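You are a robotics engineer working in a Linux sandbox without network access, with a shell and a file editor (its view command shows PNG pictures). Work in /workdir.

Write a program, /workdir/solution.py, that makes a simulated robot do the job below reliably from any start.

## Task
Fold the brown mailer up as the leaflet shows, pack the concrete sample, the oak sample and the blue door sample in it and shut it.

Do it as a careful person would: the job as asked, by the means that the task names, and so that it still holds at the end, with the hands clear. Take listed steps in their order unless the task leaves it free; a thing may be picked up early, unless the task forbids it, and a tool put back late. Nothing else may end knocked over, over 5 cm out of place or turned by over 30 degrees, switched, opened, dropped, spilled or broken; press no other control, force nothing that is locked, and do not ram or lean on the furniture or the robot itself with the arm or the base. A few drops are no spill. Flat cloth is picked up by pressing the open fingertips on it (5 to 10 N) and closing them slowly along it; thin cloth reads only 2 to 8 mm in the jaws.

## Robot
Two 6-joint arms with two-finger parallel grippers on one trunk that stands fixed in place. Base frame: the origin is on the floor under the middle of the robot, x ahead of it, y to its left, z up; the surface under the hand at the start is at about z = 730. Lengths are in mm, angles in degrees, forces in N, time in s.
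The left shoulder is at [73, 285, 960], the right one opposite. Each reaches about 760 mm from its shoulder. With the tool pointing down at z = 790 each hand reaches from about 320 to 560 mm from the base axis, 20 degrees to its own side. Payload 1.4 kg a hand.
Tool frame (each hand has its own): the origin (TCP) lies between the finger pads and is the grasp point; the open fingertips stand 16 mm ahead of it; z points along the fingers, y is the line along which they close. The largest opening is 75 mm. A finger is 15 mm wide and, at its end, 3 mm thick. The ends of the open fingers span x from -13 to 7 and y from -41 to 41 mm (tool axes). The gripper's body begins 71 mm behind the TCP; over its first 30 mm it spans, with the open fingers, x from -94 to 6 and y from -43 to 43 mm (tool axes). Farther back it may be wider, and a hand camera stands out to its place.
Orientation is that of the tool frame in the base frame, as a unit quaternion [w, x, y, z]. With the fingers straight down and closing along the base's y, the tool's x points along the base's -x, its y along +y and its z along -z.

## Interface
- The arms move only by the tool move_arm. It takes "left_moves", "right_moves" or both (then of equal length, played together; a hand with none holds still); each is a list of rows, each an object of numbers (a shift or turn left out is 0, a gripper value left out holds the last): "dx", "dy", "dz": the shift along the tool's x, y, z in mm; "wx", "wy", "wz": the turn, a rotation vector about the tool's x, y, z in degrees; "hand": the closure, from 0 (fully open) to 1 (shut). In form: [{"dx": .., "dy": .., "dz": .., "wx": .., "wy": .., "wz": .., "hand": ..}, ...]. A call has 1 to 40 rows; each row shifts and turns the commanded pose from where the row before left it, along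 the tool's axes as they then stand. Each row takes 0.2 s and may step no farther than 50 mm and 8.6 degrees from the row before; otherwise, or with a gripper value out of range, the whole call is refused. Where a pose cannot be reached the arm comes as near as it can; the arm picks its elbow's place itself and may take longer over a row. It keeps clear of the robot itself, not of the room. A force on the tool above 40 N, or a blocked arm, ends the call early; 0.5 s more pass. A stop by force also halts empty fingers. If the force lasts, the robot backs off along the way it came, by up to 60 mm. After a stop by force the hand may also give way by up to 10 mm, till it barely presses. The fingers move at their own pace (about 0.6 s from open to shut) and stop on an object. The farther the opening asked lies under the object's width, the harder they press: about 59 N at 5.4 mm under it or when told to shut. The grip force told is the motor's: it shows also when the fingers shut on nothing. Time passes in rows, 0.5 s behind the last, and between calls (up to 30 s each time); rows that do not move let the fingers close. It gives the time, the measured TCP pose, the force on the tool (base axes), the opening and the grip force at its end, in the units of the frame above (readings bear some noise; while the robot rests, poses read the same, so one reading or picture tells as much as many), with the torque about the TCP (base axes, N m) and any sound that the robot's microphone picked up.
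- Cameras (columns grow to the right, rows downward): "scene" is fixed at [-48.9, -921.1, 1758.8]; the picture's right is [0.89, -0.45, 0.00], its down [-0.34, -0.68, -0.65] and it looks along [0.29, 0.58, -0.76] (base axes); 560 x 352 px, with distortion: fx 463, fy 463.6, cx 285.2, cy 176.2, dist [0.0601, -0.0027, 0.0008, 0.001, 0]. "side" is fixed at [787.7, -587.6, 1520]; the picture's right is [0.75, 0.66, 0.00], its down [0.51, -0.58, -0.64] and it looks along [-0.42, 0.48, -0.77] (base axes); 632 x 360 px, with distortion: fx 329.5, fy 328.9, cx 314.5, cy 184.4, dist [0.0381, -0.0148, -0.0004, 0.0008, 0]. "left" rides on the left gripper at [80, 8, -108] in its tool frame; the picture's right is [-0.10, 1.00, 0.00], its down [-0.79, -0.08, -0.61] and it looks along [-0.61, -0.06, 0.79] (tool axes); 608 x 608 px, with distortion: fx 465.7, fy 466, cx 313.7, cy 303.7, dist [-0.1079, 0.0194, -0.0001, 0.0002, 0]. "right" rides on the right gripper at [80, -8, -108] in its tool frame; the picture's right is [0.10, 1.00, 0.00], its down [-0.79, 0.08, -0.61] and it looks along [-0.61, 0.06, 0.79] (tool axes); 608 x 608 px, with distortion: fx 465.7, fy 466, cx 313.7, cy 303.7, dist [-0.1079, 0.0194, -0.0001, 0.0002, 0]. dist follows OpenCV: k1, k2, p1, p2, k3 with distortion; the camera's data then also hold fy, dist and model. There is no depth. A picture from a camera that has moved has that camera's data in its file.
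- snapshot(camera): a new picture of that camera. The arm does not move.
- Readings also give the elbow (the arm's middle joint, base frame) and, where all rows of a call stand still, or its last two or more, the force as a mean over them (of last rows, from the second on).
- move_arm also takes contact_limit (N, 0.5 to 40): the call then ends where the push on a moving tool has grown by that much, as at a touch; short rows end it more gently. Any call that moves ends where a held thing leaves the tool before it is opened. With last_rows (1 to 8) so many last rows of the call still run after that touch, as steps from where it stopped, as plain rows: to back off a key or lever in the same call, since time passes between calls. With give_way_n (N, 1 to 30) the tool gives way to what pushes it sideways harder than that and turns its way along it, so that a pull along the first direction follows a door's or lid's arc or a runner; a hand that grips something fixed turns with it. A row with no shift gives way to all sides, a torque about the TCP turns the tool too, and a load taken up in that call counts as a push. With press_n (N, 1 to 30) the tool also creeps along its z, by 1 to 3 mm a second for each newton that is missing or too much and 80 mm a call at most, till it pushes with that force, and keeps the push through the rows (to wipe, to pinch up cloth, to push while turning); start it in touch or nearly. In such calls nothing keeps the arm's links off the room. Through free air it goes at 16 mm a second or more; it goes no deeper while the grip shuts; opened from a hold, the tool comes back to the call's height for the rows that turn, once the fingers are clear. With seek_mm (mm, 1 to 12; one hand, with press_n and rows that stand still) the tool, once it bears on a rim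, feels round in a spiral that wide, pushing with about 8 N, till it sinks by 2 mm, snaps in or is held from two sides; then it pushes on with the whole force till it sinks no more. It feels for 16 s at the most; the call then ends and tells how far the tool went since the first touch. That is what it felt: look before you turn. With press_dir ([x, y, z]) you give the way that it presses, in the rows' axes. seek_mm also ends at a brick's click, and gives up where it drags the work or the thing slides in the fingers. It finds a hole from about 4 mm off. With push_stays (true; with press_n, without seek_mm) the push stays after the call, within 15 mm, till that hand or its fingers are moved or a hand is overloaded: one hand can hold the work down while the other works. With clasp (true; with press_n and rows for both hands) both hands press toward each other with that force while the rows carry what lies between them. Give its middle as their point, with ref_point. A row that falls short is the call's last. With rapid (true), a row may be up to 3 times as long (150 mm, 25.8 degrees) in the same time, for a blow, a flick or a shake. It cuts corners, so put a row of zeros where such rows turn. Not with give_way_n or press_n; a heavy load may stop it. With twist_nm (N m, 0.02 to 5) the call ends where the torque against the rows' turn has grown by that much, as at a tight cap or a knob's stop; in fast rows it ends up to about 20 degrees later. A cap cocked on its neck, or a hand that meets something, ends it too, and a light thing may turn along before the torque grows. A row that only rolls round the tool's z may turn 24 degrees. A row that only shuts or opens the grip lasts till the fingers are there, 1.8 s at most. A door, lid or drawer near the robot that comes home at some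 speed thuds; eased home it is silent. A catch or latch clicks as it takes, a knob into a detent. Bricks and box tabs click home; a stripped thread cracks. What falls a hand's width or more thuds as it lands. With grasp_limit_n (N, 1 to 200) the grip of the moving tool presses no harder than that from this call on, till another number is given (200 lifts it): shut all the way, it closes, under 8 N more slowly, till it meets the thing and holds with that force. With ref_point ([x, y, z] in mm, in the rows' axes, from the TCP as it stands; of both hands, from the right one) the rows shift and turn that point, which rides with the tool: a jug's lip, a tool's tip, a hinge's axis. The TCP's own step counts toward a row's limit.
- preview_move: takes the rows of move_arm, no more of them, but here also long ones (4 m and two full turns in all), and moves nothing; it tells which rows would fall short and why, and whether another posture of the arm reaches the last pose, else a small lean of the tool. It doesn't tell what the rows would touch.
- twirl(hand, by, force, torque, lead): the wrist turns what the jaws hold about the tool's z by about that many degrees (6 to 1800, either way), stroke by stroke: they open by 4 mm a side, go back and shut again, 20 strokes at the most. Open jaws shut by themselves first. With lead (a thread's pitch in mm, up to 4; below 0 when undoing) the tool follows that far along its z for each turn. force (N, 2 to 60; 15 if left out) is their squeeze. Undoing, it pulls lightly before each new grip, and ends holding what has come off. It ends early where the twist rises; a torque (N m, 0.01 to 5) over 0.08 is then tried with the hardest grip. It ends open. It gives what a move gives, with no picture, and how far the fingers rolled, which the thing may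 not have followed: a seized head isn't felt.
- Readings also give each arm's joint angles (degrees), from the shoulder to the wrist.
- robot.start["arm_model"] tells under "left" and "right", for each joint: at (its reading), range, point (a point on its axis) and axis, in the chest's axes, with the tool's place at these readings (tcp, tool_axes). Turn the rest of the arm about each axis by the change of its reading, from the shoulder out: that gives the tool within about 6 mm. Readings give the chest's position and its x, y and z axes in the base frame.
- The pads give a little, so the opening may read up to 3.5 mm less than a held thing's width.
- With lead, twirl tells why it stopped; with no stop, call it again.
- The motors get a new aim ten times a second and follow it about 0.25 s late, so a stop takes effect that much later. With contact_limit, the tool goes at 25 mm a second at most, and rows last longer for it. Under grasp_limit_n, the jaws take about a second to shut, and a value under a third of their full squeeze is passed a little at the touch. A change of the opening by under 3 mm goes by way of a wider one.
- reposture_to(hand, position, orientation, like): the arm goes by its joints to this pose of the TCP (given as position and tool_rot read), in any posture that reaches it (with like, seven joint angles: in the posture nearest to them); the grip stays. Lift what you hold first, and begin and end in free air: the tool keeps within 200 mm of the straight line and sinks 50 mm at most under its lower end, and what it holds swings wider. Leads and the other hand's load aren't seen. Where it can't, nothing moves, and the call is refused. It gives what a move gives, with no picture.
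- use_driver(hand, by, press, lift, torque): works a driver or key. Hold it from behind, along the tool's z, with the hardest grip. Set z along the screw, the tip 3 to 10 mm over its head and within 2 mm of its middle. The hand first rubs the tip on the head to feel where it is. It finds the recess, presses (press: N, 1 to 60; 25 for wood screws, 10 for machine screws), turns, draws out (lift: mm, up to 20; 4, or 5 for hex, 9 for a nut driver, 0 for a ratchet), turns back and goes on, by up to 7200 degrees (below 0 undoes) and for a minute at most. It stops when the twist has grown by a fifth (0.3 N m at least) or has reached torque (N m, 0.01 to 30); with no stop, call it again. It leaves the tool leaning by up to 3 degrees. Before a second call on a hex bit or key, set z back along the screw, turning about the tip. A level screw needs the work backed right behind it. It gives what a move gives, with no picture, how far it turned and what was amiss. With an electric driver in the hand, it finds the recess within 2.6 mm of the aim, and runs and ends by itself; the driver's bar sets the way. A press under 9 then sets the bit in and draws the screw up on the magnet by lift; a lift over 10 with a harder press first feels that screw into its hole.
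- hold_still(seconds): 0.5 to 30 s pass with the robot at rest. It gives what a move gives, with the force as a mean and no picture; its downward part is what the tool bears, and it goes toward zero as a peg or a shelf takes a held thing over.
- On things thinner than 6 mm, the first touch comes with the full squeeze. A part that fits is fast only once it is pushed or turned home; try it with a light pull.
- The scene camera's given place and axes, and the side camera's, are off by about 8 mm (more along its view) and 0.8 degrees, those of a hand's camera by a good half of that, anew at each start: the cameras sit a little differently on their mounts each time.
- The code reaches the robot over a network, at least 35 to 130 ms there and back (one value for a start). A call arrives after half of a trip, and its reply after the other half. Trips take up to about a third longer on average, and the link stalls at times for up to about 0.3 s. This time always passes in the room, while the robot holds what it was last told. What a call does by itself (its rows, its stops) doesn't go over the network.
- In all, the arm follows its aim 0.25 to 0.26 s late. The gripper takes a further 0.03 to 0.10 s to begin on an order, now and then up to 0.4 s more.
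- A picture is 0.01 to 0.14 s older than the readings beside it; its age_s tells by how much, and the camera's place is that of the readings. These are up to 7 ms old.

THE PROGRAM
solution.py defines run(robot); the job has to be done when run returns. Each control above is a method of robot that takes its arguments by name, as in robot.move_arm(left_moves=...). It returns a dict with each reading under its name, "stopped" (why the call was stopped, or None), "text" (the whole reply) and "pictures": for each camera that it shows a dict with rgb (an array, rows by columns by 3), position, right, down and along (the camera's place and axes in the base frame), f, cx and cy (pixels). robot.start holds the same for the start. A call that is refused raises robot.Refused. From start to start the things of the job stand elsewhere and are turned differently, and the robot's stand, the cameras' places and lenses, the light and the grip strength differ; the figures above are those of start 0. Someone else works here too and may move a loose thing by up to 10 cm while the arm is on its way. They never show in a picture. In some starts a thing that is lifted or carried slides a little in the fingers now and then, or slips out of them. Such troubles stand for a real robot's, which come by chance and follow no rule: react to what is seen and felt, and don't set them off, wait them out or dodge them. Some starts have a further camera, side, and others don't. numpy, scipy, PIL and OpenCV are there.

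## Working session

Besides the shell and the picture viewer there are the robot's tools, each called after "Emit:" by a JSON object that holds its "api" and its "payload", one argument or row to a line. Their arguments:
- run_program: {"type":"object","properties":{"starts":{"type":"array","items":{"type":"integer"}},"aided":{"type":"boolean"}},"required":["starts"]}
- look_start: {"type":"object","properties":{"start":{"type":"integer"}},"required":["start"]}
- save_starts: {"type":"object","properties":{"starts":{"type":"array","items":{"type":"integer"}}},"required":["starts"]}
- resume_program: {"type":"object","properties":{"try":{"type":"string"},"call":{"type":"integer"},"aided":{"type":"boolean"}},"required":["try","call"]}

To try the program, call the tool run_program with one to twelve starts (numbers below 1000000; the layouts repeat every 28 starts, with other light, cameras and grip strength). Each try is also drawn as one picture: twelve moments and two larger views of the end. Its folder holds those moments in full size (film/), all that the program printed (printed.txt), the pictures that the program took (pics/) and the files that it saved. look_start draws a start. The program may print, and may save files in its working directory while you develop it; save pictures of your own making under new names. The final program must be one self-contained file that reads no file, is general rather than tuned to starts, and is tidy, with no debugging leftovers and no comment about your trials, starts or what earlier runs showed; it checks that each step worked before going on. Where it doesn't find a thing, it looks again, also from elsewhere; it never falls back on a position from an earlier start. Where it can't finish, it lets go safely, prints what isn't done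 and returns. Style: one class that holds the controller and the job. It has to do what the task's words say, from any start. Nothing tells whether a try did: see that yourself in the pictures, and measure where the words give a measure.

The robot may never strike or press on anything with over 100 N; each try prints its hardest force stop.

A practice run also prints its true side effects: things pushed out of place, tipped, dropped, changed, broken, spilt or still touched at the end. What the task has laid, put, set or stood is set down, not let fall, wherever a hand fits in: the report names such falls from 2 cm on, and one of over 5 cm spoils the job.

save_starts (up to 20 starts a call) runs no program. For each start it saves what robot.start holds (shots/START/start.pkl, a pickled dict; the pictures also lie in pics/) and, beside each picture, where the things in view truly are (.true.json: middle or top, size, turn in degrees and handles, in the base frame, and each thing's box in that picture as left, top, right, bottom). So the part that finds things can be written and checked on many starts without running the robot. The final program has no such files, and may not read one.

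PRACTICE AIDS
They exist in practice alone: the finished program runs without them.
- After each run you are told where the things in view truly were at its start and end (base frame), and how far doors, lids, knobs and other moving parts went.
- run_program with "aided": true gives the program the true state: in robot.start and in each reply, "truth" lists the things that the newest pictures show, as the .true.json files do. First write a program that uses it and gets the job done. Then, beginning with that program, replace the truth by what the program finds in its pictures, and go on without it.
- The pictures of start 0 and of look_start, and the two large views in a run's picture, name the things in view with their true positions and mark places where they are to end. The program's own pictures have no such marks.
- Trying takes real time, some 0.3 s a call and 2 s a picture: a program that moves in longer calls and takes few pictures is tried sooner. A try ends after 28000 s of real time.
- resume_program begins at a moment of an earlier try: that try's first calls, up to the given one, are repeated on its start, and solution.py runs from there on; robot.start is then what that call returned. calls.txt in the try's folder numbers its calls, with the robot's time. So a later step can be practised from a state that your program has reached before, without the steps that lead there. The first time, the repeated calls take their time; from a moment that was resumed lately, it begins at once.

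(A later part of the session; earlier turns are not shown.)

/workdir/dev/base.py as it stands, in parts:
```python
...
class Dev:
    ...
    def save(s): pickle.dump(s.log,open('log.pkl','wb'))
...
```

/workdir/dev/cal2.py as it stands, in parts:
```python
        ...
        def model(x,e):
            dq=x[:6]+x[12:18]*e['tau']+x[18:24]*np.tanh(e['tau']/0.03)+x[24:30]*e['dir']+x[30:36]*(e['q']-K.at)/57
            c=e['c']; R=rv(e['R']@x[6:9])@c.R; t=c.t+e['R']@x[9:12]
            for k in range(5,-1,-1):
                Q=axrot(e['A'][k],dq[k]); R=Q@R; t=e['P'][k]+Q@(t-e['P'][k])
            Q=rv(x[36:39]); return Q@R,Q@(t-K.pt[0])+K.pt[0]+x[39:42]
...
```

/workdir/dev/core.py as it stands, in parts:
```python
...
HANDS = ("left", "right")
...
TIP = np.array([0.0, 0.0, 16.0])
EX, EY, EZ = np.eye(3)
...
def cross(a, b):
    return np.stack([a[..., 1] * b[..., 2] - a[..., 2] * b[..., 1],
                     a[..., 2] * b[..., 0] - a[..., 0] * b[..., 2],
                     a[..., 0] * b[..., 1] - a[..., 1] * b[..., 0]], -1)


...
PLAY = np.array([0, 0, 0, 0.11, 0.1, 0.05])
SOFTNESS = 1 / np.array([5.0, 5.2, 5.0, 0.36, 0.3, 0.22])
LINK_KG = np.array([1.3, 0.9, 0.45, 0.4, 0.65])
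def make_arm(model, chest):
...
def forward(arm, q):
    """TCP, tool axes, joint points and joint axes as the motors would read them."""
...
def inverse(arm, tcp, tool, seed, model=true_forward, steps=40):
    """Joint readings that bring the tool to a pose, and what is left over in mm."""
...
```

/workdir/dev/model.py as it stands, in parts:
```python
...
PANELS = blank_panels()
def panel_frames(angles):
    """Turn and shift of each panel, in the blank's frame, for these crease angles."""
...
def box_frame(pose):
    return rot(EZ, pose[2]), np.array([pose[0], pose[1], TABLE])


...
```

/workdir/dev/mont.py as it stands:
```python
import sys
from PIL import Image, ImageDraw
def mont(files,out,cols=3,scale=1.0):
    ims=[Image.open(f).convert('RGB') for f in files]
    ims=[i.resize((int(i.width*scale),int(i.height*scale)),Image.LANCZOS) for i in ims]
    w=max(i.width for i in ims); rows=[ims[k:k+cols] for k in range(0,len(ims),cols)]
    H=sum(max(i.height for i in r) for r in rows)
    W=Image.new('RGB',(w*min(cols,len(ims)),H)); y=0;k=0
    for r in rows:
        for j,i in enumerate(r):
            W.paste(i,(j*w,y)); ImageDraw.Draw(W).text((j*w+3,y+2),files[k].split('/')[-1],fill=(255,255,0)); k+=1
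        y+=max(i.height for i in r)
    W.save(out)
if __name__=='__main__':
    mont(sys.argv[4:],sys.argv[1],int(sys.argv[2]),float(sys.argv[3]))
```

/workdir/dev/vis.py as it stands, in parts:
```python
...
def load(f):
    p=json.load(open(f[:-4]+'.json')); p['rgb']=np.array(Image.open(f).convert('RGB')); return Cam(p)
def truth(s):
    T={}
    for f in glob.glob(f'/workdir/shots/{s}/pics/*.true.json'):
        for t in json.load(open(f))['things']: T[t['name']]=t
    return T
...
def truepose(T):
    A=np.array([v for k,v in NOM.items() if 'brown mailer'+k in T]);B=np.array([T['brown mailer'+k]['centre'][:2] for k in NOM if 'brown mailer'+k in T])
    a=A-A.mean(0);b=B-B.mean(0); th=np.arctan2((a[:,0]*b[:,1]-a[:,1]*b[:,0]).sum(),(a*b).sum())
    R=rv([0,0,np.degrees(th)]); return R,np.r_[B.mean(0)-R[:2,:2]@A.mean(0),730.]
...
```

Emit:
{"api": "resume_program", "payload": {
  "try": "010_start1",
  "call": 92,
  "aided": true
}}

```text
start 1: the program ran to its end; ended at 211 s after 20 calls; force stops 0; side effects: sample mailer is still touched; picture: runs/011_start1/film.png
truly, at the start (base frame, mm): brown mailer middle [300.0, -241.0, 731.0], turned -83.0 degrees; concrete sample middle [301.0, 103.0, 738.0], turned 117.0 degrees; brown mailer inside top [304.0, -241.0, 733.0], turned -83.0 degrees; oak sample middle [421.0, 29.0, 738.0], turned 101.0 degrees; blue door sample middle [414.0, 224.0, 738.0], turned 171.0 degrees; brown mailer left inner wall middle [274.0, -24.0, 731.0], turned to 0.0 degrees (shut 90.0, open 0.0); brown mailer left wall top middle [278.0, -63.0, 731.0], turned to 0.0 degrees (shut 90.0, open 0.0); brown mailer left outer wall middle [283.0, -102.0, 731.0], turned to 0.0 degrees (shut 90.0, open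 0.0); brown mailer back wall middle [398.0, -229.0, 731.0], turned to 0.0 degrees (shut 90.0, open 0.0); brown mailer left back ear middle [381.0, -103.0, 731.0], turned to 0.0 degrees (shut 90.0, open 0.0); brown mailer front wall middle [203.0, -253.0, 731.0], turned to -0.0 degrees (shut 90.0, open 0.0); brown mailer right outer wall middle [318.0, -380.0, 731.0], turned to 0.0 degrees (shut 90.0, open 0.0); brown mailer right back ear middle [412.0, -356.0, 731.0], turned to 0.0 degrees (shut 90.0, open 0.0); brown mailer right front ear middle [220.0, -380.0, 731.0], turned to 0.0 degrees (shut 90.0, open 0.0); brown mailer left lid wing middle [479.0, -99.0, 731.0], turned to 0.0 degrees (shut 90.0, open 0.0); brown mailer left front ear middle [189.0, -126.0, 731.0], turned to 0.0 degrees (shut 90.0, open 0.0)
truly, at the end (base frame, mm): brown mailer middle [303.0, -240.0, 731.0], turned -81.0 degrees; concrete sample middle [301.0, 103.0, 738.0], turned 117.0 degrees; brown mailer inside top [307.0, -240.0, 733.0], turned -81.0 degrees; oak sample middle [421.0, 29.0, 738.0], turned 101.0 degrees; blue door sample middle [414.0, 224.0, 738.0], turned 171.0 degrees; brown mailer right inner wall middle [336.0, -457.0, 735.0], turned to 7.1 degrees (shut 90.0, open 0.0); brown mailer left outer wall middle [282.0, -102.0, 732.0], turned to 0.0 degrees (shut 90.0, open 0.0); brown mailer right wall top middle [330.0, -418.0, 732.0], turned to -1.1 degrees (shut 90.0, open 0.0); brown mailer right outer wall middle [324.0, -379.0, 732.0], turned to 0.2 degrees (shut 90.0, open 0.0); brown mailer back wall middle [400.0, -226.0, 731.0], turned to 0.0 degrees (shut 90.0, open 0.0); brown mailer left back ear middle [380.0, -100.0, 732.0], turned to 0.0 degrees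 (shut 90.0, open 0.0); brown mailer front wall middle [206.0, -255.0, 732.0], turned to 0.0 degrees (shut 90.0, open 0.0); brown mailer left wall top middle [276.0, -63.0, 732.0], turned to -0.0 degrees (shut 90.0, open 0.0); brown mailer left front ear middle [188.0, -129.0, 732.0], turned to 0.0 degrees (shut 90.0, open 0.0); brown mailer right back ear middle [417.0, -347.0, 748.0], turned to 35.9 degrees (shut 90.0, open 0.0); brown mailer right front ear middle [227.0, -381.0, 732.0], turned to 0.0 degrees (shut 90.0, open 0.0)
truly, parts that move: brown mailer left inner wall turns from 90 (shut) to 0 (open) degrees: 0 at the start, 0 to 0 on the way, -0 at the end; brown mailer left wall top turns from 90 (shut) to 0 (open) degrees: 0 at the start, 0 to 0 on the way, -0 at the end; brown mailer left outer wall turns from 90 (shut) to 0 (open) degrees: 0 at the start, 0 to 0 on the way, 0 at the end; brown mailer back wall turns from 90 (shut) to 0 (open) degrees: 0 at the start, 0 to 0 on the way, 0 at the end; brown mailer left back ear turns from 90 (shut) to 0 (open) degrees: 0 at the start, 0 to 0 on the way, 0 at the end; brown mailer front wall turns from 90 (shut) to 0 (open) degrees: -0 at the start, -0 to -0 on the way, 0 at the end; brown mailer right outer wall turns from 90 (shut) to 0 (open) degrees: 0 at the start, 0 to 1.6 on the way, 0.2 at the end; brown mailer right back ear turns from 90 (shut) to 0 (open) degrees: 0 at the start, 0 to 172 on the way, 35.9 at the end
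to 60 t185 r [  91.4 -116.3   40.4] e [-0.6  1.2  0.6] F [-0.1  1.2  0. ] w 0.0 Rbackear=64 [0. 0. 0.] 731.0 0 
  back t187 r [ 91.9 -82.5  39.7] e [-0.1 -0.7  0.1] F [-0.3 -0.8  1. ] w 0.0 Rbackear=69 [0. 0. 0.] 731.0 0 
to 30 t190 r [  91.3 -134.    26.8] e [-0.7  0.4  0.9] F [-0.8  0.8  1.4] w 0.0 Rbackear=32 [0. 0. 0.] 731.0 0 
  back t192 r [ 91.6 -82.2  39.6] e [-0.4 -0.3 -0. ] F [ 0.2 -0.8  0. ] w 0.0 Rbackear=63 [0. 0. 0.] 731.0 0 
to 3 t195 r [  90.7 -140.3    8.7] e [-1.3  1.4  1. ] F [-0.9  0.3  0.7] w 0.0 Rbackear=5 [0. 0. 0.] 731.0 0 
  back t198 r [ 91.4 -82.3  38.2] e [-0.6 -0.4 -1.4] F [ 1.5 -1.4  0.2] w 0.0 Rbackear=36 [0. 0. 0.] 731.0 0 
down t203 r [  -1.5 -256.3    2.3] e [-1.5 -0.4  0.8] F [-0.6 -0.3  6.5] w 74.5 Rbackear=36 [ 0. -1.  0.] 731.0 0 
in t204 r [  -2.8 -246.6    1.2] e [-2.8  6.3 -1.1] F [ -0.9 -10.4   9. ] w 74.9 Rbackear=36 [ 0. -1.  0.] 731.0 0 
arc 8 t205 r [  -1.1 -247.6    7.1] e [-1.1  4.6 -5.4] F [ 0.8 -9.9 -0.9] w 74.9 Router=2 Rbackear=36 [ 0. -1.  0.] 731.0 0 
arc 16 t206 r [  -1.4 -246.8   16.7] e [-1.4  3.3 -5.8] F [ -1.6 -10.4   0. ] w 74.9 Rinner=6 Rtop=5 Rbackear=36 [ 0. -1.  0.] 731.0 0 
arc 26 t207 r [  -1.3 -243.8   28.1] e [-1.3  1.7 -6.2] F [  0.2 -10.5   1.2] w 74.9 Rinner=10 Rtop=10 Rbackear=36 [0. 0. 0.] 731.0 0 
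arc 36 t208 r [  -1.5 -239.2   39. ] e [-1.5 -0.3 -6.2] F [ 1.4 -9.4  1.4] w 74.9 Rinner=15 Rtop=14 Rbackear=36 [0. 0. 0.] 731.0 0 
arc 48 t209 r [  -1.5 -232.3   49.9] e [-1.5 -3.6 -6.7] F [-0.3 -7.9  2.9] w 74.8 Rinner=26 Rtop=15 Rbackear=36 [0. 0. 0.] 731.0 0 
off t211 r [  -1.5 -239.2   64.7] e [-1.5 -2.5 -0.8] F [-0.2  0.9 -0.8] w 74.4 Rinner=7 Rtop=-1 Rbackear=36 [0. 0. 0.] 731.0 0 
DUMP s 210.7
```

```bash
cd /workdir/dev; cat > k2.py <<'E'
exec(open('core.py').read())
import pickle,sys
np.set_printoptions(suppress=True,linewidth=200,precision=2)
D=[];T=[]
for run in sys.argv[1:]:
    S=pickle.load(open(f'../runs/{run}/s.pkl','rb')); L=pickle.load(open(f'../runs/{run}/log.pkl','rb'))
    for h in HANDS:
        for l in (L if h=='right' else L[1:4]):
            aim,q,F,M=l[h]
            tcp,tool,P,A=forward(S['arms'][h],q)
            D.append(aim-q); T.append(cross(A,tcp-P)@np.array(F)/1000+A@np.array(M))
D=np.array(D);T=np.array(T)
for j in range(6):
    k=-(D[:,j]@T[:,j])/(D[:,j]@D[:,j]); k2=-(T[:,j]@T[:,j])/(D[:,j]@T[:,j]); print(j,k,k2,np.std(T[:,j]+k*D[:,j]),D[:,j].min(),D[:,j].max())
o=np.argsort(D[:,3]); print(np.c_[D[o,3],T[o,3]][::4].T)
o=np.argsort(D[:,4]); print(np.c_[D[o,4],T[o,4]][::4].T)
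o=np.argsort(D[:,1]); print(np.c_[D[o,1],T[o,1]][::4].T)
E
python k2.py 007_start1 008_start1 009_start1 011_start1; python mont.py /tmp/m.png 3 1.0 ../shots/17/pics/000_scene.png ../shots/0/pics/000_side.png ../shots/24/pics/000_scene.png ../shots/26/pics/000_scene.png ../shots/20/pics/000_scene.png ../shots/5/pics/000_scene.png; python -c "
from vis import *
for s in range(28):
    T=truth(s); R,t=truepose(T); print(s,np.round(t[:2]),round(np.degrees(np.arctan2(R[1,0],R[0,0]))),[(int(T[k]['centre'][0]),int(T[k]['centre'][1]),int(T[k]['yaw'])) for k in T if 'sample' in k])"
```

```text
0 4.431545351389932 5.130913129896828 0.5309594117890399 -0.2415587716387435 0.7228338286685396
1 5.118418367279614 5.56891878458063 1.0469300288052397 -0.34042536889645447 2.112679183287838
2 2.1240859589714587 22.551277392943486 1.587910584165486 -1.0523431666539693 0.8011173449165625
3 0.26266784961833206 0.3544145675298116 0.38157179303328875 -0.6986446354282378 7.228763238003651
4 0.2229438523977595 0.23045253750797176 0.12358817797510853 -8.221715154972529 0.4555654084038281
5 0.16900964727140952 0.1956739265646956 0.06065928913956106 -0.3899765732105962 2.929721647796022
[[-0.7  -0.56 -0.43 -0.28 -0.19 -0.09 -0.02  0.02  0.05  0.11  0.19  0.27  0.33  0.39  0.42  0.42  0.6   0.86  1.22  1.94  2.57  2.99  3.61  4.82  4.82  5.02  6.  ]
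 [ 0.71  0.77  0.61  0.34  0.1  -0.06  0.37  0.41  0.39 -0.22 -0.98  0.05  0.77  0.34  0.06  0.66 -0.55 -0.74 -0.36 -0.97 -0.36 -0.37 -1.24 -1.17 -1.   -0.96 -1.84]]
[[-8.22 -7.12 -6.55 -6.33 -4.85 -4.7  -3.21 -2.36 -1.48 -1.27 -0.82 -0.4  -0.4  -0.36 -0.27 -0.23 -0.11 -0.08 -0.07 -0.06 -0.02 -0.02 -0.    0.14  0.21  0.25  0.33]
 [ 1.61  1.47  1.31  1.31  1.2   1.04  0.8   0.46  0.58  0.49  0.09  0.13  0.02  0.02  0.01 -0.07  0.07  0.06 -0.01  0.04 -0.04 -0.04  0.09 -0.03 -0.07  0.12 -0.2 ]]
[[ -0.34  -0.25  -0.2   -0.13  -0.05  -0.03  -0.     0.04   0.08   0.09   0.09   0.14   0.15   0.18   0.21   0.21   0.25   0.28   0.31   0.35   0.4    0.53   0.58   0.69   1.29   2.01   2.01]
 [ -0.1    0.49  -0.38  -1.39   0.31   0.33   0.58  -1.22   0.08   0.2    0.39   0.44  -0.48  -1.37  -0.02  -2.02   0.26  -0.33  -1.19  -0.53  -2.4   -2.17  -4.61  -4.33  -6.58 -10.95 -10.79]]
0 [ 299. -319.] 0 [(238, 81, -58), (533, 192, 119), (241, -21, -65)]
1 [ 300. -241.] 7 [(301, 103, 117), (421, 29, 101), (414, 224, 171)]
2 [ 371. -163.] -44 [(338, 134, -70), (457, 250, 119), (453, 146, -57)]
3 [ 388. -143.] 2 [(453, 296, 178), (617, 293, -176), (530, 110, -57)]
4 [ 307. -159.] -19 [(397, 180, 155), (273, 120, 178), (256, 253, -64)]
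5 [ 262. -132.] -11 [(279, 171, -28), (193, 134, -168), (443, 108, -116)]
6 [425. -40.] -64 [(386, 170, -98), (492, 190, -113), (433, 324, -47)]
7 [ 437. -193.] 7 [(428, 236, 26), (634, 52, 16), (624, 214, -116)]
8 [ 473. -187.] -31 [(351, 5, 77), (605, 169, -105), (443, 97, 97)]
9 [ 453. -313.] -38 [(411, 184, -113), (325, 15, -16), (622, 63, -163)]
10 [ 410. -211.] 46 [(250, 109, -169), (262, 218, 168), (432, 133, -149)]
11 [ 477. -145.] -26 [(398, 241, -155), (566, 195, 126), (710, 123, -139)]
12 [ 335. -283.] 33 [(533, 77, 79), (390, 101, 144), (282, 113, 60)]
13 [ 429. -192.] 20 [(605, 153, -66), (341, 138, 105), (496, 288, 1)]
14 [ 370. -131.] -32 [(257, 238, -25), (258, 79, 138), (491, 213, 165)]
15 [ 473. -152.] -37 [(298, 233, 150), (405, 235, 137), (513, 235, -104)]
16 [ 417. -233.] -51 [(399, 152, -116), (641, 55, -94), (319, -27, -175)]
17 [ 497. -192.] -100 [(383, 34, -111), (540, 173, -31), (514, 70, 167)]
18 [ 408. -212.] -26 [(437, 198, -21), (306, 191, -17), (614, 69, 63)]
19 [ 431. -119.] -20 [(376, 306, -140), (504, 248, 136), (634, 187, 118)]
20 [ 250. -352.] -131 [(272, 1, -116), (385, -35, -144), (409, -147, 61)]
21 [475. -92.] -44 [(354, 264, -168), (621, 198, -32), (478, 176, -69)]
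22 [ 412. -157.] -51 [(260, 51, -126), (255, 200, -137), (487, 205, 34)]
23 [ 405. -186.] -65 [(251, 102, -29), (550, 175, -23), (396, 81, -168)]
24 [ 351. -189.] -35 [(359, 166, 85), (511, 124, -42), (333, 278, -90)]
25 [ 409. -273.] -66 [(289, 223, 34), (318, 38, -122), (454, 40, -79)]
26 [ 552. -143.] -149 [(390, 152, 87), (463, 336, 80), (572, 264, 74)]
27 [351. -55.] -19 [(277, 188, 74), (433, 278, 119), (617, 131, 152)]
```

View /tmp/m.png

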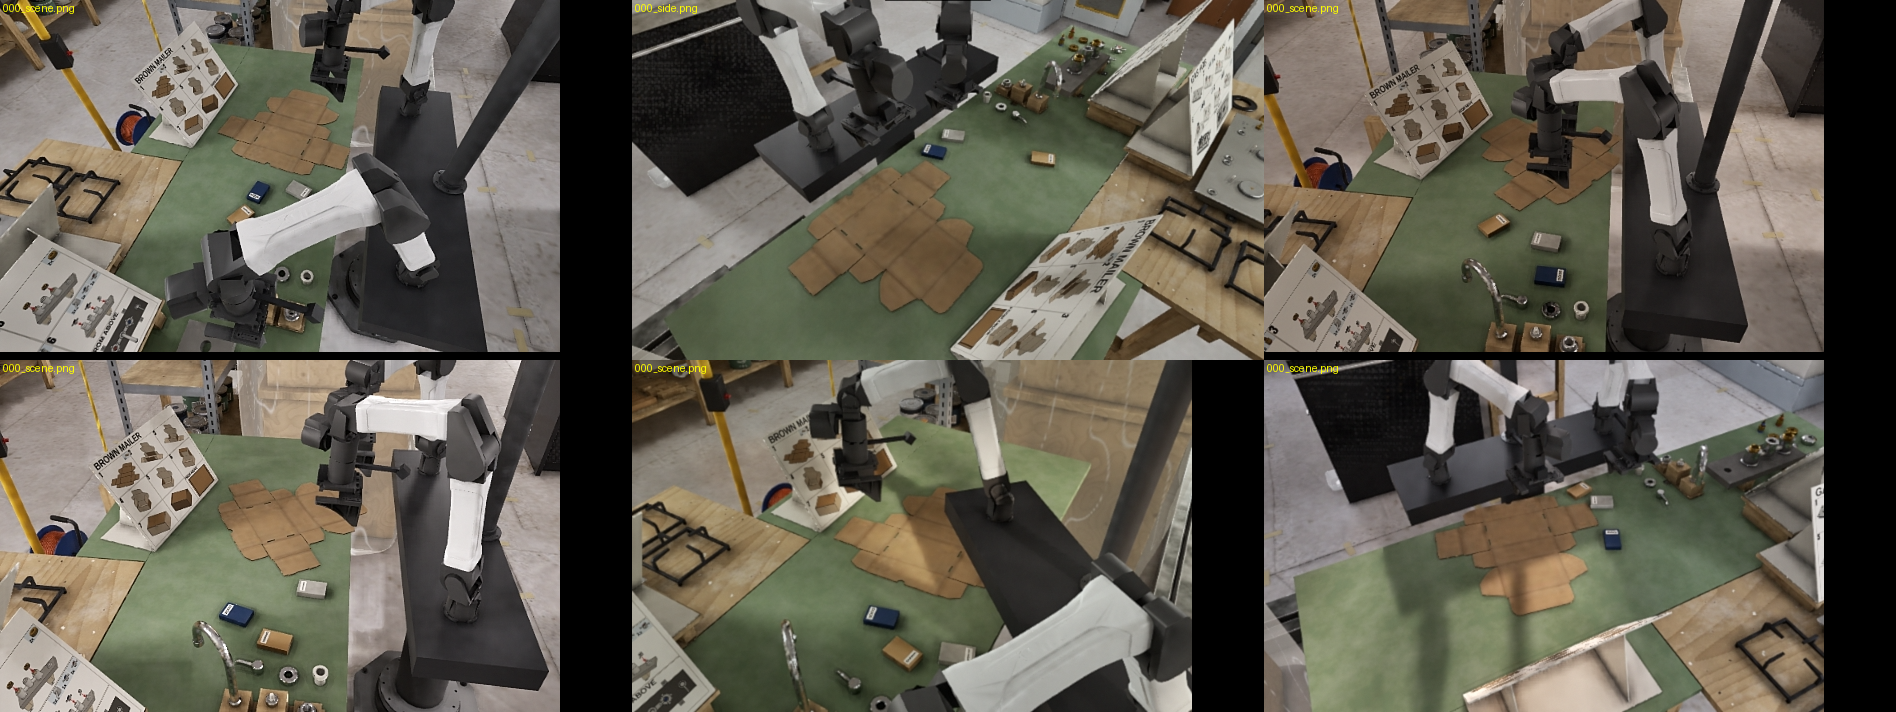

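```bash
cd /workdir/dev; python - <<'E'
exec(open('core.py').read())
import pickle
np.set_printoptions(suppress=True,linewidth=200,precision=2)
st=pickle.load(open('../shots/0/start.pkl','rb'))
for h in HANDS:
    A=make_arm(st['arm_model'][h],np.array(st['chest position']))
    print(A['range'])
    for q in ([0,0,90,0,90,0],[0,10,90,0,90,0],[0,0,80,0,90,0],[0,0,90,10,90,0],[0,0,90,0,100,0],[0,0,90,0,90,10],[10,0,90,0,90,0]):
        t,T,P,X=forward(A,np.array(q,float)); print(q,t,T.T.ravel())
    t,T,P,X=forward(A,np.array([0,0,90,0,90,0.]));print(P);print(X)
E
python - <<'E'
from PIL import Image
a=Image.open('/workdir/shots/24/pics/000_scene.png').crop((230,20,400,200)).resize((850,900),Image.LANCZOS)
b=Image.open('/workdir/shots/20/pics/000_scene.png').crop((140,0,310,180)).resize((850,900),Image.LANCZOS)
W=Image.new('RGB',(1700,900));W.paste(a,(0,0));W.paste(b,(850,0));W.resize((1200,635)).save('/tmp/m.png')
E
```

```text
[[-148.  173.]
 [ -88.  118.]
 [   2.  175.]
 [ -88.   88.]
 [   2.  178.]
 [-118.  118.]]
[0, 0, 90, 0, 90, 0] [ 565.32  299.96 1240.04] [-0.  0. -1. -0.  1.  0.  1.  0. -0.]
[0, 10, 90, 0, 90, 0] [ 606.57  299.96 1151.51] [-0.17  0.   -0.98 -0.    1.    0.    0.98  0.   -0.17]
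[0, 0, 80, 0, 90, 0] [ 555.15  299.96 1324.07] [ 0.17  0.   -0.98 -0.    1.    0.    0.98  0.    0.17]
[0, 0, 90, 10, 90, 0] [ 554.03  299.96 1198.98] [-0.17  0.   -0.98 -0.    1.    0.    0.98  0.   -0.17]
[0, 0, 90, 0, 100, 0] [ 562.81  328.84 1240.04] [-0.    0.   -1.   -0.17  0.98  0.    0.98  0.17 -0.  ]
[0, 0, 90, 0, 90, 10] [ 565.32  292.33 1240.72] [-0.   -0.17 -0.98 -0.    0.98 -0.17  1.    0.   -0.  ]
[10, 0, 90, 0, 90, 0] [ 557.63  212.21 1240.04] [ 0.    0.   -1.    0.17  0.98  0.    0.98 -0.17 -0.  ]
[[  60.    300.    919.1 ]
 [  80.    299.98  960.  ]
 [  80.    300.   1223.96]
 [ 325.    299.97 1284.05]
 [ 399.02  300.04 1323.53]
 [ 434.3   300.02 1283.99]]
[[ 0.  0. -1.]
 [-0.  1.  0.]
 [-0.  1.  0.]
 [-0.  1.  0.]
 [-0. -0.  1.]
 [-1. -0.  0.]]
[[-148.  173.]
 [ -88.  118.]
 [   2.  175.]
 [ -88.   88.]
 [   2.  178.]
 [-118.  118.]]
[0, 0, 90, 0, 90, 0] [ 565.34 -299.96 1240.04] [-0. -0. -1. -0.  1. -0.  1.  0. -0.]
[0, 10, 90, 0, 90, 0] [ 606.6  -299.96 1151.51] [-0.17 -0.   -0.98 -0.    1.   -0.    0.98  0.   -0.17]
[0, 0, 80, 0, 90, 0] [ 555.19 -299.96 1324.07] [ 0.17 -0.   -0.98 -0.    1.   -0.    0.98  0.    0.17]
[0, 0, 90, 10, 90, 0] [ 554.05 -299.96 1198.97] [-0.17 -0.   -0.98 -0.    1.   -0.    0.98  0.   -0.17]
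[0, 0, 90, 0, 100, 0] [ 562.82 -328.85 1240.04] [-0.   -0.   -1.    0.17  0.98 -0.    0.98 -0.17 -0.  ]
[0, 0, 90, 0, 90, 10] [ 565.34 -292.32 1240.7 ] [-0.    0.17 -0.98 -0.    0.98  0.17  1.    0.   -0.  ]
[10, 0, 90, 0, 90, 0] [ 557.66 -212.21 1240.04] [-0.   -0.   -1.   -0.17  0.98 -0.    0.98  0.17 -0.  ]
[[  60.   -300.    919.1 ]
 [  80.02 -299.96  960.  ]
 [  80.06 -300.   1224.02]
 [ 324.99 -299.96 1284.02]
 [ 398.99 -299.97 1323.54]
 [ 434.29 -299.92 1284.01]]
[[ 0.  0.  1.]
 [-0.  1.  0.]
 [-0.  1. -0.]
 [-0.  1.  0.]
 [-0. -0. -1.]
 [ 1.  0. -0.]]
```

View /tmp/m.png

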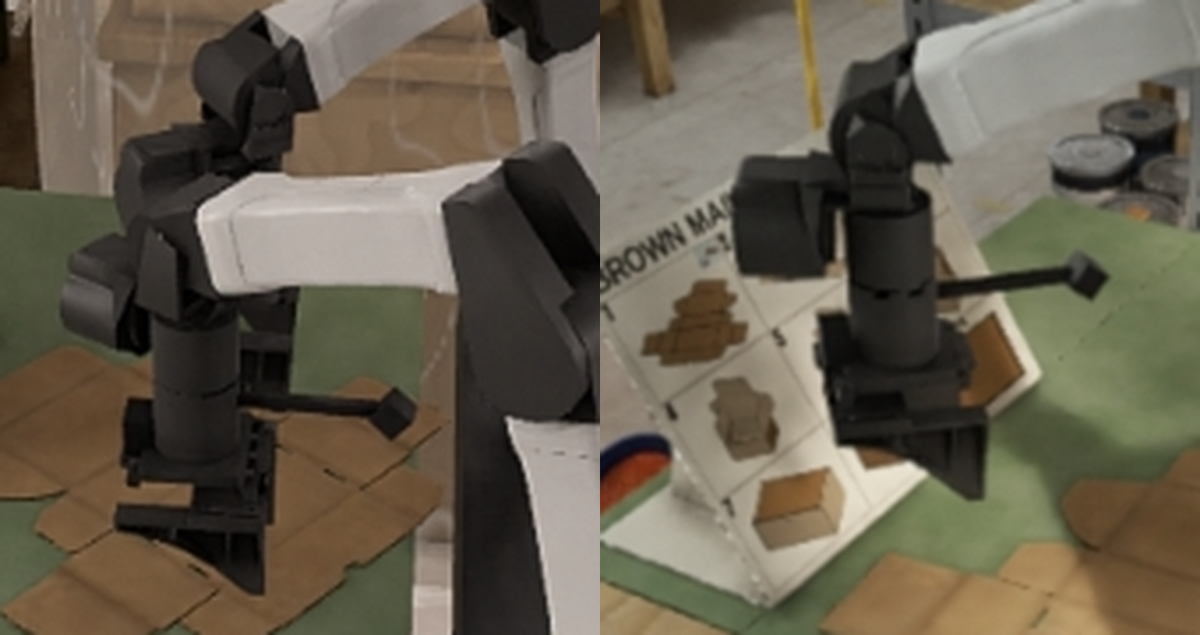

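```bash
cd /workdir/dev; sed -i 's/SOFTNESS = 1 \/ np.array(\[5.0, 5.2, 5.0, 0.36, 0.3, 0.22\])/SOFTNESS = 1 \/ np.array([5.0, 5.3, 6.0, 0.32, 0.23, 0.19])/' core.py
cat > geo.py <<'E'
import os
exec(open('/workdir/dev/core.py').read()); exec(open('/workdir/dev/model.py').read())
from scipy.ndimage import distance_transform_edt
np.set_printoptions(suppress=True,linewidth=220,precision=1)
G0=np.array([-140.,-110,-290]); RES=2.0; GN=(135,111,180)
def hand_occ(w):
    x,y,z=np.meshgrid(*[G0[i]+RES*np.arange(GN[i]) for i in range(3)],indexing='ij'); s=-z; ay=abs(y)
    back=np.interp(s,[0,5,56,58,77],[-3,-12,-50,-90,-94]); th=np.interp(s,[0,28,66,77],[3,6.3,22,24])
    o=(s>=0)&(s<=77)&(x<=6.5)&(x>=back)&(ay>=w/2-0.5)&(ay<=w/2+th)
    o|=(s>=77)&(s<=112)&(x<=6.5)&(x>=-94)&(ay<=np.where(s<87,50,45))
    o|=(s>=110)&(s<=290)&((x+44)**2+y**2<=np.where(s<200,30,42)**2)
    o|=(abs(s-132)<=7)&(x>-44)&(x<85)&(ay<=12)
    o|=((x-86)**2+(s-131)**2+np.maximum(ay-8,0)**2<=18**2)
    return o
_S={}
def hand_sdf(w):
    if w not in _S:
        f=f'/tmp/sdf{w}.npy'
        if not os.path.exists(f):
            o=hand_occ(w); np.save(f,((distance_transform_edt(~o)-distance_transform_edt(o)+np.where(o,.5,-.5))*RES).astype(np.float32))
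        _S[w]=np.load(f)
    return _S[w]
def sdf(loc,w=0):
    S=hand_sdf(w); i=np.rint((loc-G0.astype(np.float32))/RES).astype(np.int32); j=np.clip(i,0,np.array(GN)-1)
    return S[j[...,0],j[...,1],j[...,2]]+np.abs(i-j).max(-1)*RES
def hand_pts(w=0,n=500):
    S=hand_sdf(w); i=np.argwhere((S<0)&(S>-1.5)); P=G0+RES*i
    keep=[np.argmax(P[:,2])]; d=np.linalg.norm(P-P[keep[0]],axis=1)
    for _ in range(n): keep.append(np.argmax(d)); d=np.minimum(d,np.linalg.norm(P-P[keep[-1]],axis=1))
    return P[keep]
HP={}
def hp(w):
    if w not in HP: HP[w]=hand_pts(w)
    return HP[w]
def fast_ik(hand,tip,T):
    """tip (...,3), T (...,3,3) world -> q, margin (deg; reach counted as elbow margin)"""
    z,x=T[...,2],T[...,0]; W=tip-(166.3+16)*z-44*x-np.array([60,300 if hand=='left' else -300,960.])
    az=np.arctan2(W[...,1],W[...,0]); r=np.stack([np.cos(az),np.sin(az),0*az],-1); t=np.stack([-np.sin(az),np.cos(az),0*az],-1)
    yaw=np.arcsin(np.clip((z*t).sum(-1),-1,1)); psi=np.arctan2(-z[...,2],(z*r).sum(-1))
    x0=-np.sin(psi)[...,None]*r-np.cos(psi)[...,None]*EZ; roll=np.arctan2((cross(x0,x)*z).sum(-1),(x0*x).sum(-1))
    R=np.hypot(W[...,0],W[...,1])-20-74*np.cos(psi); H=W[...,2]+74*np.sin(psi); D=np.hypot(R,H); a,b=264.,252.24
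    c=(a*a+b*b-D*D)/(2*a*b); inner=np.degrees(np.arccos(np.clip(c,-1,1))); q3=90+(103.76-inner)
    q2=np.degrees(np.arctan2(R,H)-np.arccos(np.clip((a*a+D*D-b*b)/(2*a*D),-1,1)))
    q=np.stack([np.degrees(az),q2,q3,np.degrees(psi)-q2-q3+90,90+np.degrees(yaw),np.degrees(roll)],-1)
    m=np.minimum(q-[-148,-88,2,-88,2,-118],[148,118,175,88,178,118]-q)
    m[...,2]=np.minimum(m[...,2],(a+b-D)*0.8)
    return q,m.min(-1)
def tools(hx,hy,phi):
    z=np.stack([np.tan(np.radians(hx)),np.tan(np.radians(hy)),-np.ones_like(hx,float)],-1); z=z/np.linalg.norm(z,axis=-1,keepdims=True)
    v=np.stack([np.cos(np.radians(phi)),np.sin(np.radians(phi)),0*phi],-1)
    x=v-(z-EZ)*((z*v).sum(-1)/(1-z[...,2]))[...,None]
    return np.stack([x,cross(z,x),z],-1)
def sample_panel(o,step=7):
    P=[]
    for a,b in zip(o,np.roll(o,-1,0)): P+=list(a+(b-a)*np.linspace(0,1,int(np.linalg.norm(b-a)/4)+2)[:-1,None])
    lo,hi=o.min(0),o.max(0)
    for x in np.arange(lo[0]+step/2,hi[0],step):
        for y in np.arange(lo[1]+step/2,hi[1],step):
            if cv2.pointPolygonTest(o.astype(np.float32),(float(x),float(y)),True)>2: P.append([x,y])
    return np.c_[P,np.full(len(P),1.5)]
PP={k:sample_panel(p['outline'],9) for k,p in PANELS.items()}
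def card_pts(ang):
    F=panel_frames(ang); return np.vstack([PP[k]@F[k][0].T+F[k][1] for k in PP]),np.concatenate([[k]*len(PP[k]) for k in PP])
TIPS=np.array([[x,y*sg,z] for x,y,z in ((6.5,2.5,0),(-3,2.5,0),(-12,3.5,-5)) for sg in (1,-1)])
def touch(panel,xy,ang,T,gap=0,face=-1):
    """tip centre so that the shut tip touches the panel's outer (face -1) side"""
    R,t=panel_frames(ang)[panel]; n=-face*R[:,2]; c=R@np.array([*xy,0 if face<0 else 3])+t
    o=np.einsum('...ij,kj->...ki',T,TIPS); return c-n*((o@n).max(-1)+gap)[...,None]
def clearance(tip,T,pts,w=0,smin=14):
    """worst shortfall against the wanted clearance; tip (N,3), T (N,3,3)"""
    out=np.empty(len(tip)); arg=np.empty(len(tip),int); near=np.linalg.norm(pts-tip.mean(0),axis=1)<300; idx=np.nonzero(near)[0]; P=pts[near].astype(np.float32)
    for k in range(0,len(tip),300):
        loc=np.matmul(P[None]-tip[k:k+300,None].astype(np.float32),T[k:k+300].astype(np.float32))
        d=sdf(loc,w)-1.5; s=np.linalg.norm(loc,axis=-1); d=np.where(s<smin,50,d-np.clip(0.08*(s-25),-1,7))
        out[k:k+300]=d.min(1); arg[k:k+300]=idx[d.argmin(1)]
    return out,arg
def table_gap(tip,T,w=0):
    H=hp(w); H=H[H[:,2]<-25]; return (tip[:,None,2]+T[:,2]@H.T-np.clip(0.12*(-H[:,2]-20),0,12)).min(1)
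def world(pose,tip,T):
    R,t=box_frame(pose); return tip@R.T+t,R@T
def beam_gap(tipw,Tw,w=0):
    H=hp(w)[::3]; P=tipw[:,None]+np.einsum('nij,kj->nki',Tw,H)
    return np.maximum(P[...,0]-130,np.maximum(870-P[...,2],P[...,2]-919)).min(1)-20
def plan(hand,poses,knots,other=None,grid=None,smooth=0.06,w=0,want=None,verbose=True):
    """knots: (tipfun(T), angles); DP over tool orientations"""
    hx,hy,ph=[a.ravel().astype(float) for a in np.meshgrid(*(grid or (np.arange(-50,51,10),np.arange(-50,51,10),np.arange(0,360,15))),indexing='ij')]
    T=tools(hx,hy,ph); C=[];info=[];I=[]
    for k,(f,ang,*rest) in enumerate(knots):
        tip=f(T)+np.zeros((len(T),3)); m=np.min([fast_ik(hand,*world(p,tip,T))[1] for p in poses],0); tg=table_gap(tip,T,w)
        i=np.nonzero((m>3)&(tg>-3))[0]; i=i[beam_gap(*world(poses[0],tip[i],T[i]),w)>0] if len(i) else i
        if not len(i): print('knot',k,'no pose',m.max()); return
        pts,names=card_pts(ang)
        if rest and rest[0]: keep=~np.isin(names,rest[0]); pts,names=pts[keep],names[keep]
        cl,arg=clearance(tip[i],T[i],pts,w); oc=np.full(len(i),99.) if other is None else clearance(tip[i],T[i],other,w)[0]-20
        cost=np.maximum(3-cl,0)**2*.3+np.maximum(-cl,0)*4+np.maximum(-oc,0)*2+np.maximum(14-m[i],0)**2*.1+np.maximum(2-tg[i],0)**2+0.001*(hx[i]**2+hy[i]**2)
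        b=np.argsort(cost)[:900]; I.append(i[b]); C.append(cost[b]); info.append((tip[i][b],m[i][b],cl[b],names[arg[b]],tg[i][b],oc[b],fast_ik(hand,*world(poses[0],tip[i][b],T[i][b]))[0]))
    acc=C[0]; back=[]
    for k in range(1,len(knots)):
        tr=T[I[k]].reshape(-1,9)@T[I[k-1]].reshape(-1,9).T; d=np.degrees(np.arccos(np.clip((tr-1)/2,-1,1)))
        d=d+1000*(abs(info[k][6][:,5,None]-info[k-1][6][None,:,5])>120)
        tot=acc[None]+smooth*d+smooth*0.05*d*d; back.append(tot.argmin(1)); acc=tot.min(1)+C[k]
    j=[acc.argmin()]
    for b in back[::-1]: j.append(b[j[-1]])
    j=j[::-1]
    if verbose:
        for k,a in enumerate(j):
            n=I[k][a]; t,m,cl,nm,tg,oc,q=[v[a] for v in info[k]]; print(k,t,(int(hx[n]),int(hy[n]),int(ph[n])),'m%.0f cl%.0f %s tg%.0f oc%.0f'%(m,cl,nm,tg,oc),np.round(q))
    print('cost %.1f'%acc.min()); return [(hx[I[k][a]],hy[I[k][a]],ph[I[k][a]]) for k,a in enumerate(j)]
def holder(tip,o,w=0):
    return hp(w)@tools(*map(np.array,o)).T+tip
if __name__=='__main__':
    import pickle
    st=pickle.load(open('../shots/0/start.pkl','rb')); A=make_arm(st['arm_model']['right'],np.array(st['chest position']))
    T=tools(np.array(20.),np.array(30.),np.array(200.)); print(T,np.linalg.det(T)); tip=np.array([400,-200,750.]); q,m=fast_ik('right',tip,T); print(q,m,forward(A,q)[0]+T@TIP, inverse(A,tip-T@TIP,T,A['at'],forward))
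E
time python geo.py
```

```text
[[-0.9 -0.4  0.3]
 [-0.2  0.8  0.5]
 [-0.4  0.3 -0.8]] 1.0000000000000002
[  4.1  28.6 128.7   0.7 117.  -10.6] 46.33318104280772 [ 408.1 -350.9  756.8] (array([  4.1,  28.6, 128.7,   0.7,  63. , -10.6]), np.float64(0.03234868728060753))
real	0m0.614s
user	0m0.730s
sys	0m0.083s
```

```bash
cd /workdir/dev; cat > p1.py <<'E'
from geo import *
def K(panel,xy,skip=None,**a):
    a={k.replace('_',' '):v for k,v in a.items()}
    return (lambda T:touch(panel,xy,a,T),a,skip)
if __name__=='__main__':
  P=[(400,-170,-90),(440,-170,-90),(370,-170,-90)]
  H=holder(np.array([-95,0,3.]),(25.,15.,270.))
  print(fast_ik('left',*world(P[0],np.array([-95,0,3.]),tools(np.array(25.),np.array(15.),np.array(270.)))))
  plan('right',P,[(lambda T:np.array([318,0,3.5]),{'tuck':12},['tuck']),K('tuck',(312,0),['tuck'],tuck=35),K('tuck',(305,0),['tuck'],tuck=30,lid=15,back=20),K('tuck',(285,0),tuck=15,lid=25,back=48),K('lid',(240,0),tuck=10,lid=25,back=62),K('lid',(200,0),tuck=10,lid=18,back=75),K('lid',(160,0),tuck=10,lid=10,back=88),K('back',(122,0),back=110,lid=5),K('back',(122,0),back=140),K('back',(122,0),back=175)],smooth=0.2)
E
time python p1.py
```

```text
(array([-41.2,  50.1,  92.8,  10.1,  81.2, -43.4]), np.float64(67.85917281760186))
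0 [318.    0.    3.5] (-20, 0, 165) m25 cl52 lid tg22 oc99 [-41.  58.  79.  57. 105.  62.]
1 [305.6   0.   28.9] (-20, 0, 165) m24 cl50 lid tg47 oc99 [-40.  53.  82.  58. 105.  63.]
2 [257.1   0.  137.7] (-20, 0, 165) m13 cl46 lid tg156 oc99 [-35.  36.  85.  70. 106.  68.]
3 [154.4   0.  200.8] (-20, 0, 165) m12 cl4 tuck tg219 oc99 [-21.  21.  93.  73. 109.  83.]
4 [109.3   0.  170.9] (-20, 0, 165) m22 cl2 lid tg189 oc99 [-14.  19. 103.  63. 109.  90.]
5 [ 84.8   0.  137.8] (-20, 0, 165) m22 cl6 lid tg156 oc99 [-10.  20. 109.  54. 110.  95.]
6 [ 67.4   0.  100.7] (-30, 0, 165) m25 cl4 tuck tg103 oc99 [-11.  28. 113.  45. 119.  92.]
7 [46.4  0.  60.4] (-30, 0, 165) m21 cl6 lid tg63 oc99 [ -8.  33. 117.  35. 120.  96.]
8 [16.9  0.  42.5] (-30, 0, 165) m16 cl7 lid tg45 oc99 [ -3.  35. 120.  27. 120. 102.]
9 [1.5 0.  9.8] (-30, 0, 165) m13 cl4 back tg12 oc99 [  0.  40. 120.  19. 120. 105.]
cost 9.8
real	0m7.900s
user	0m7.275s
sys	0m2.128s
```

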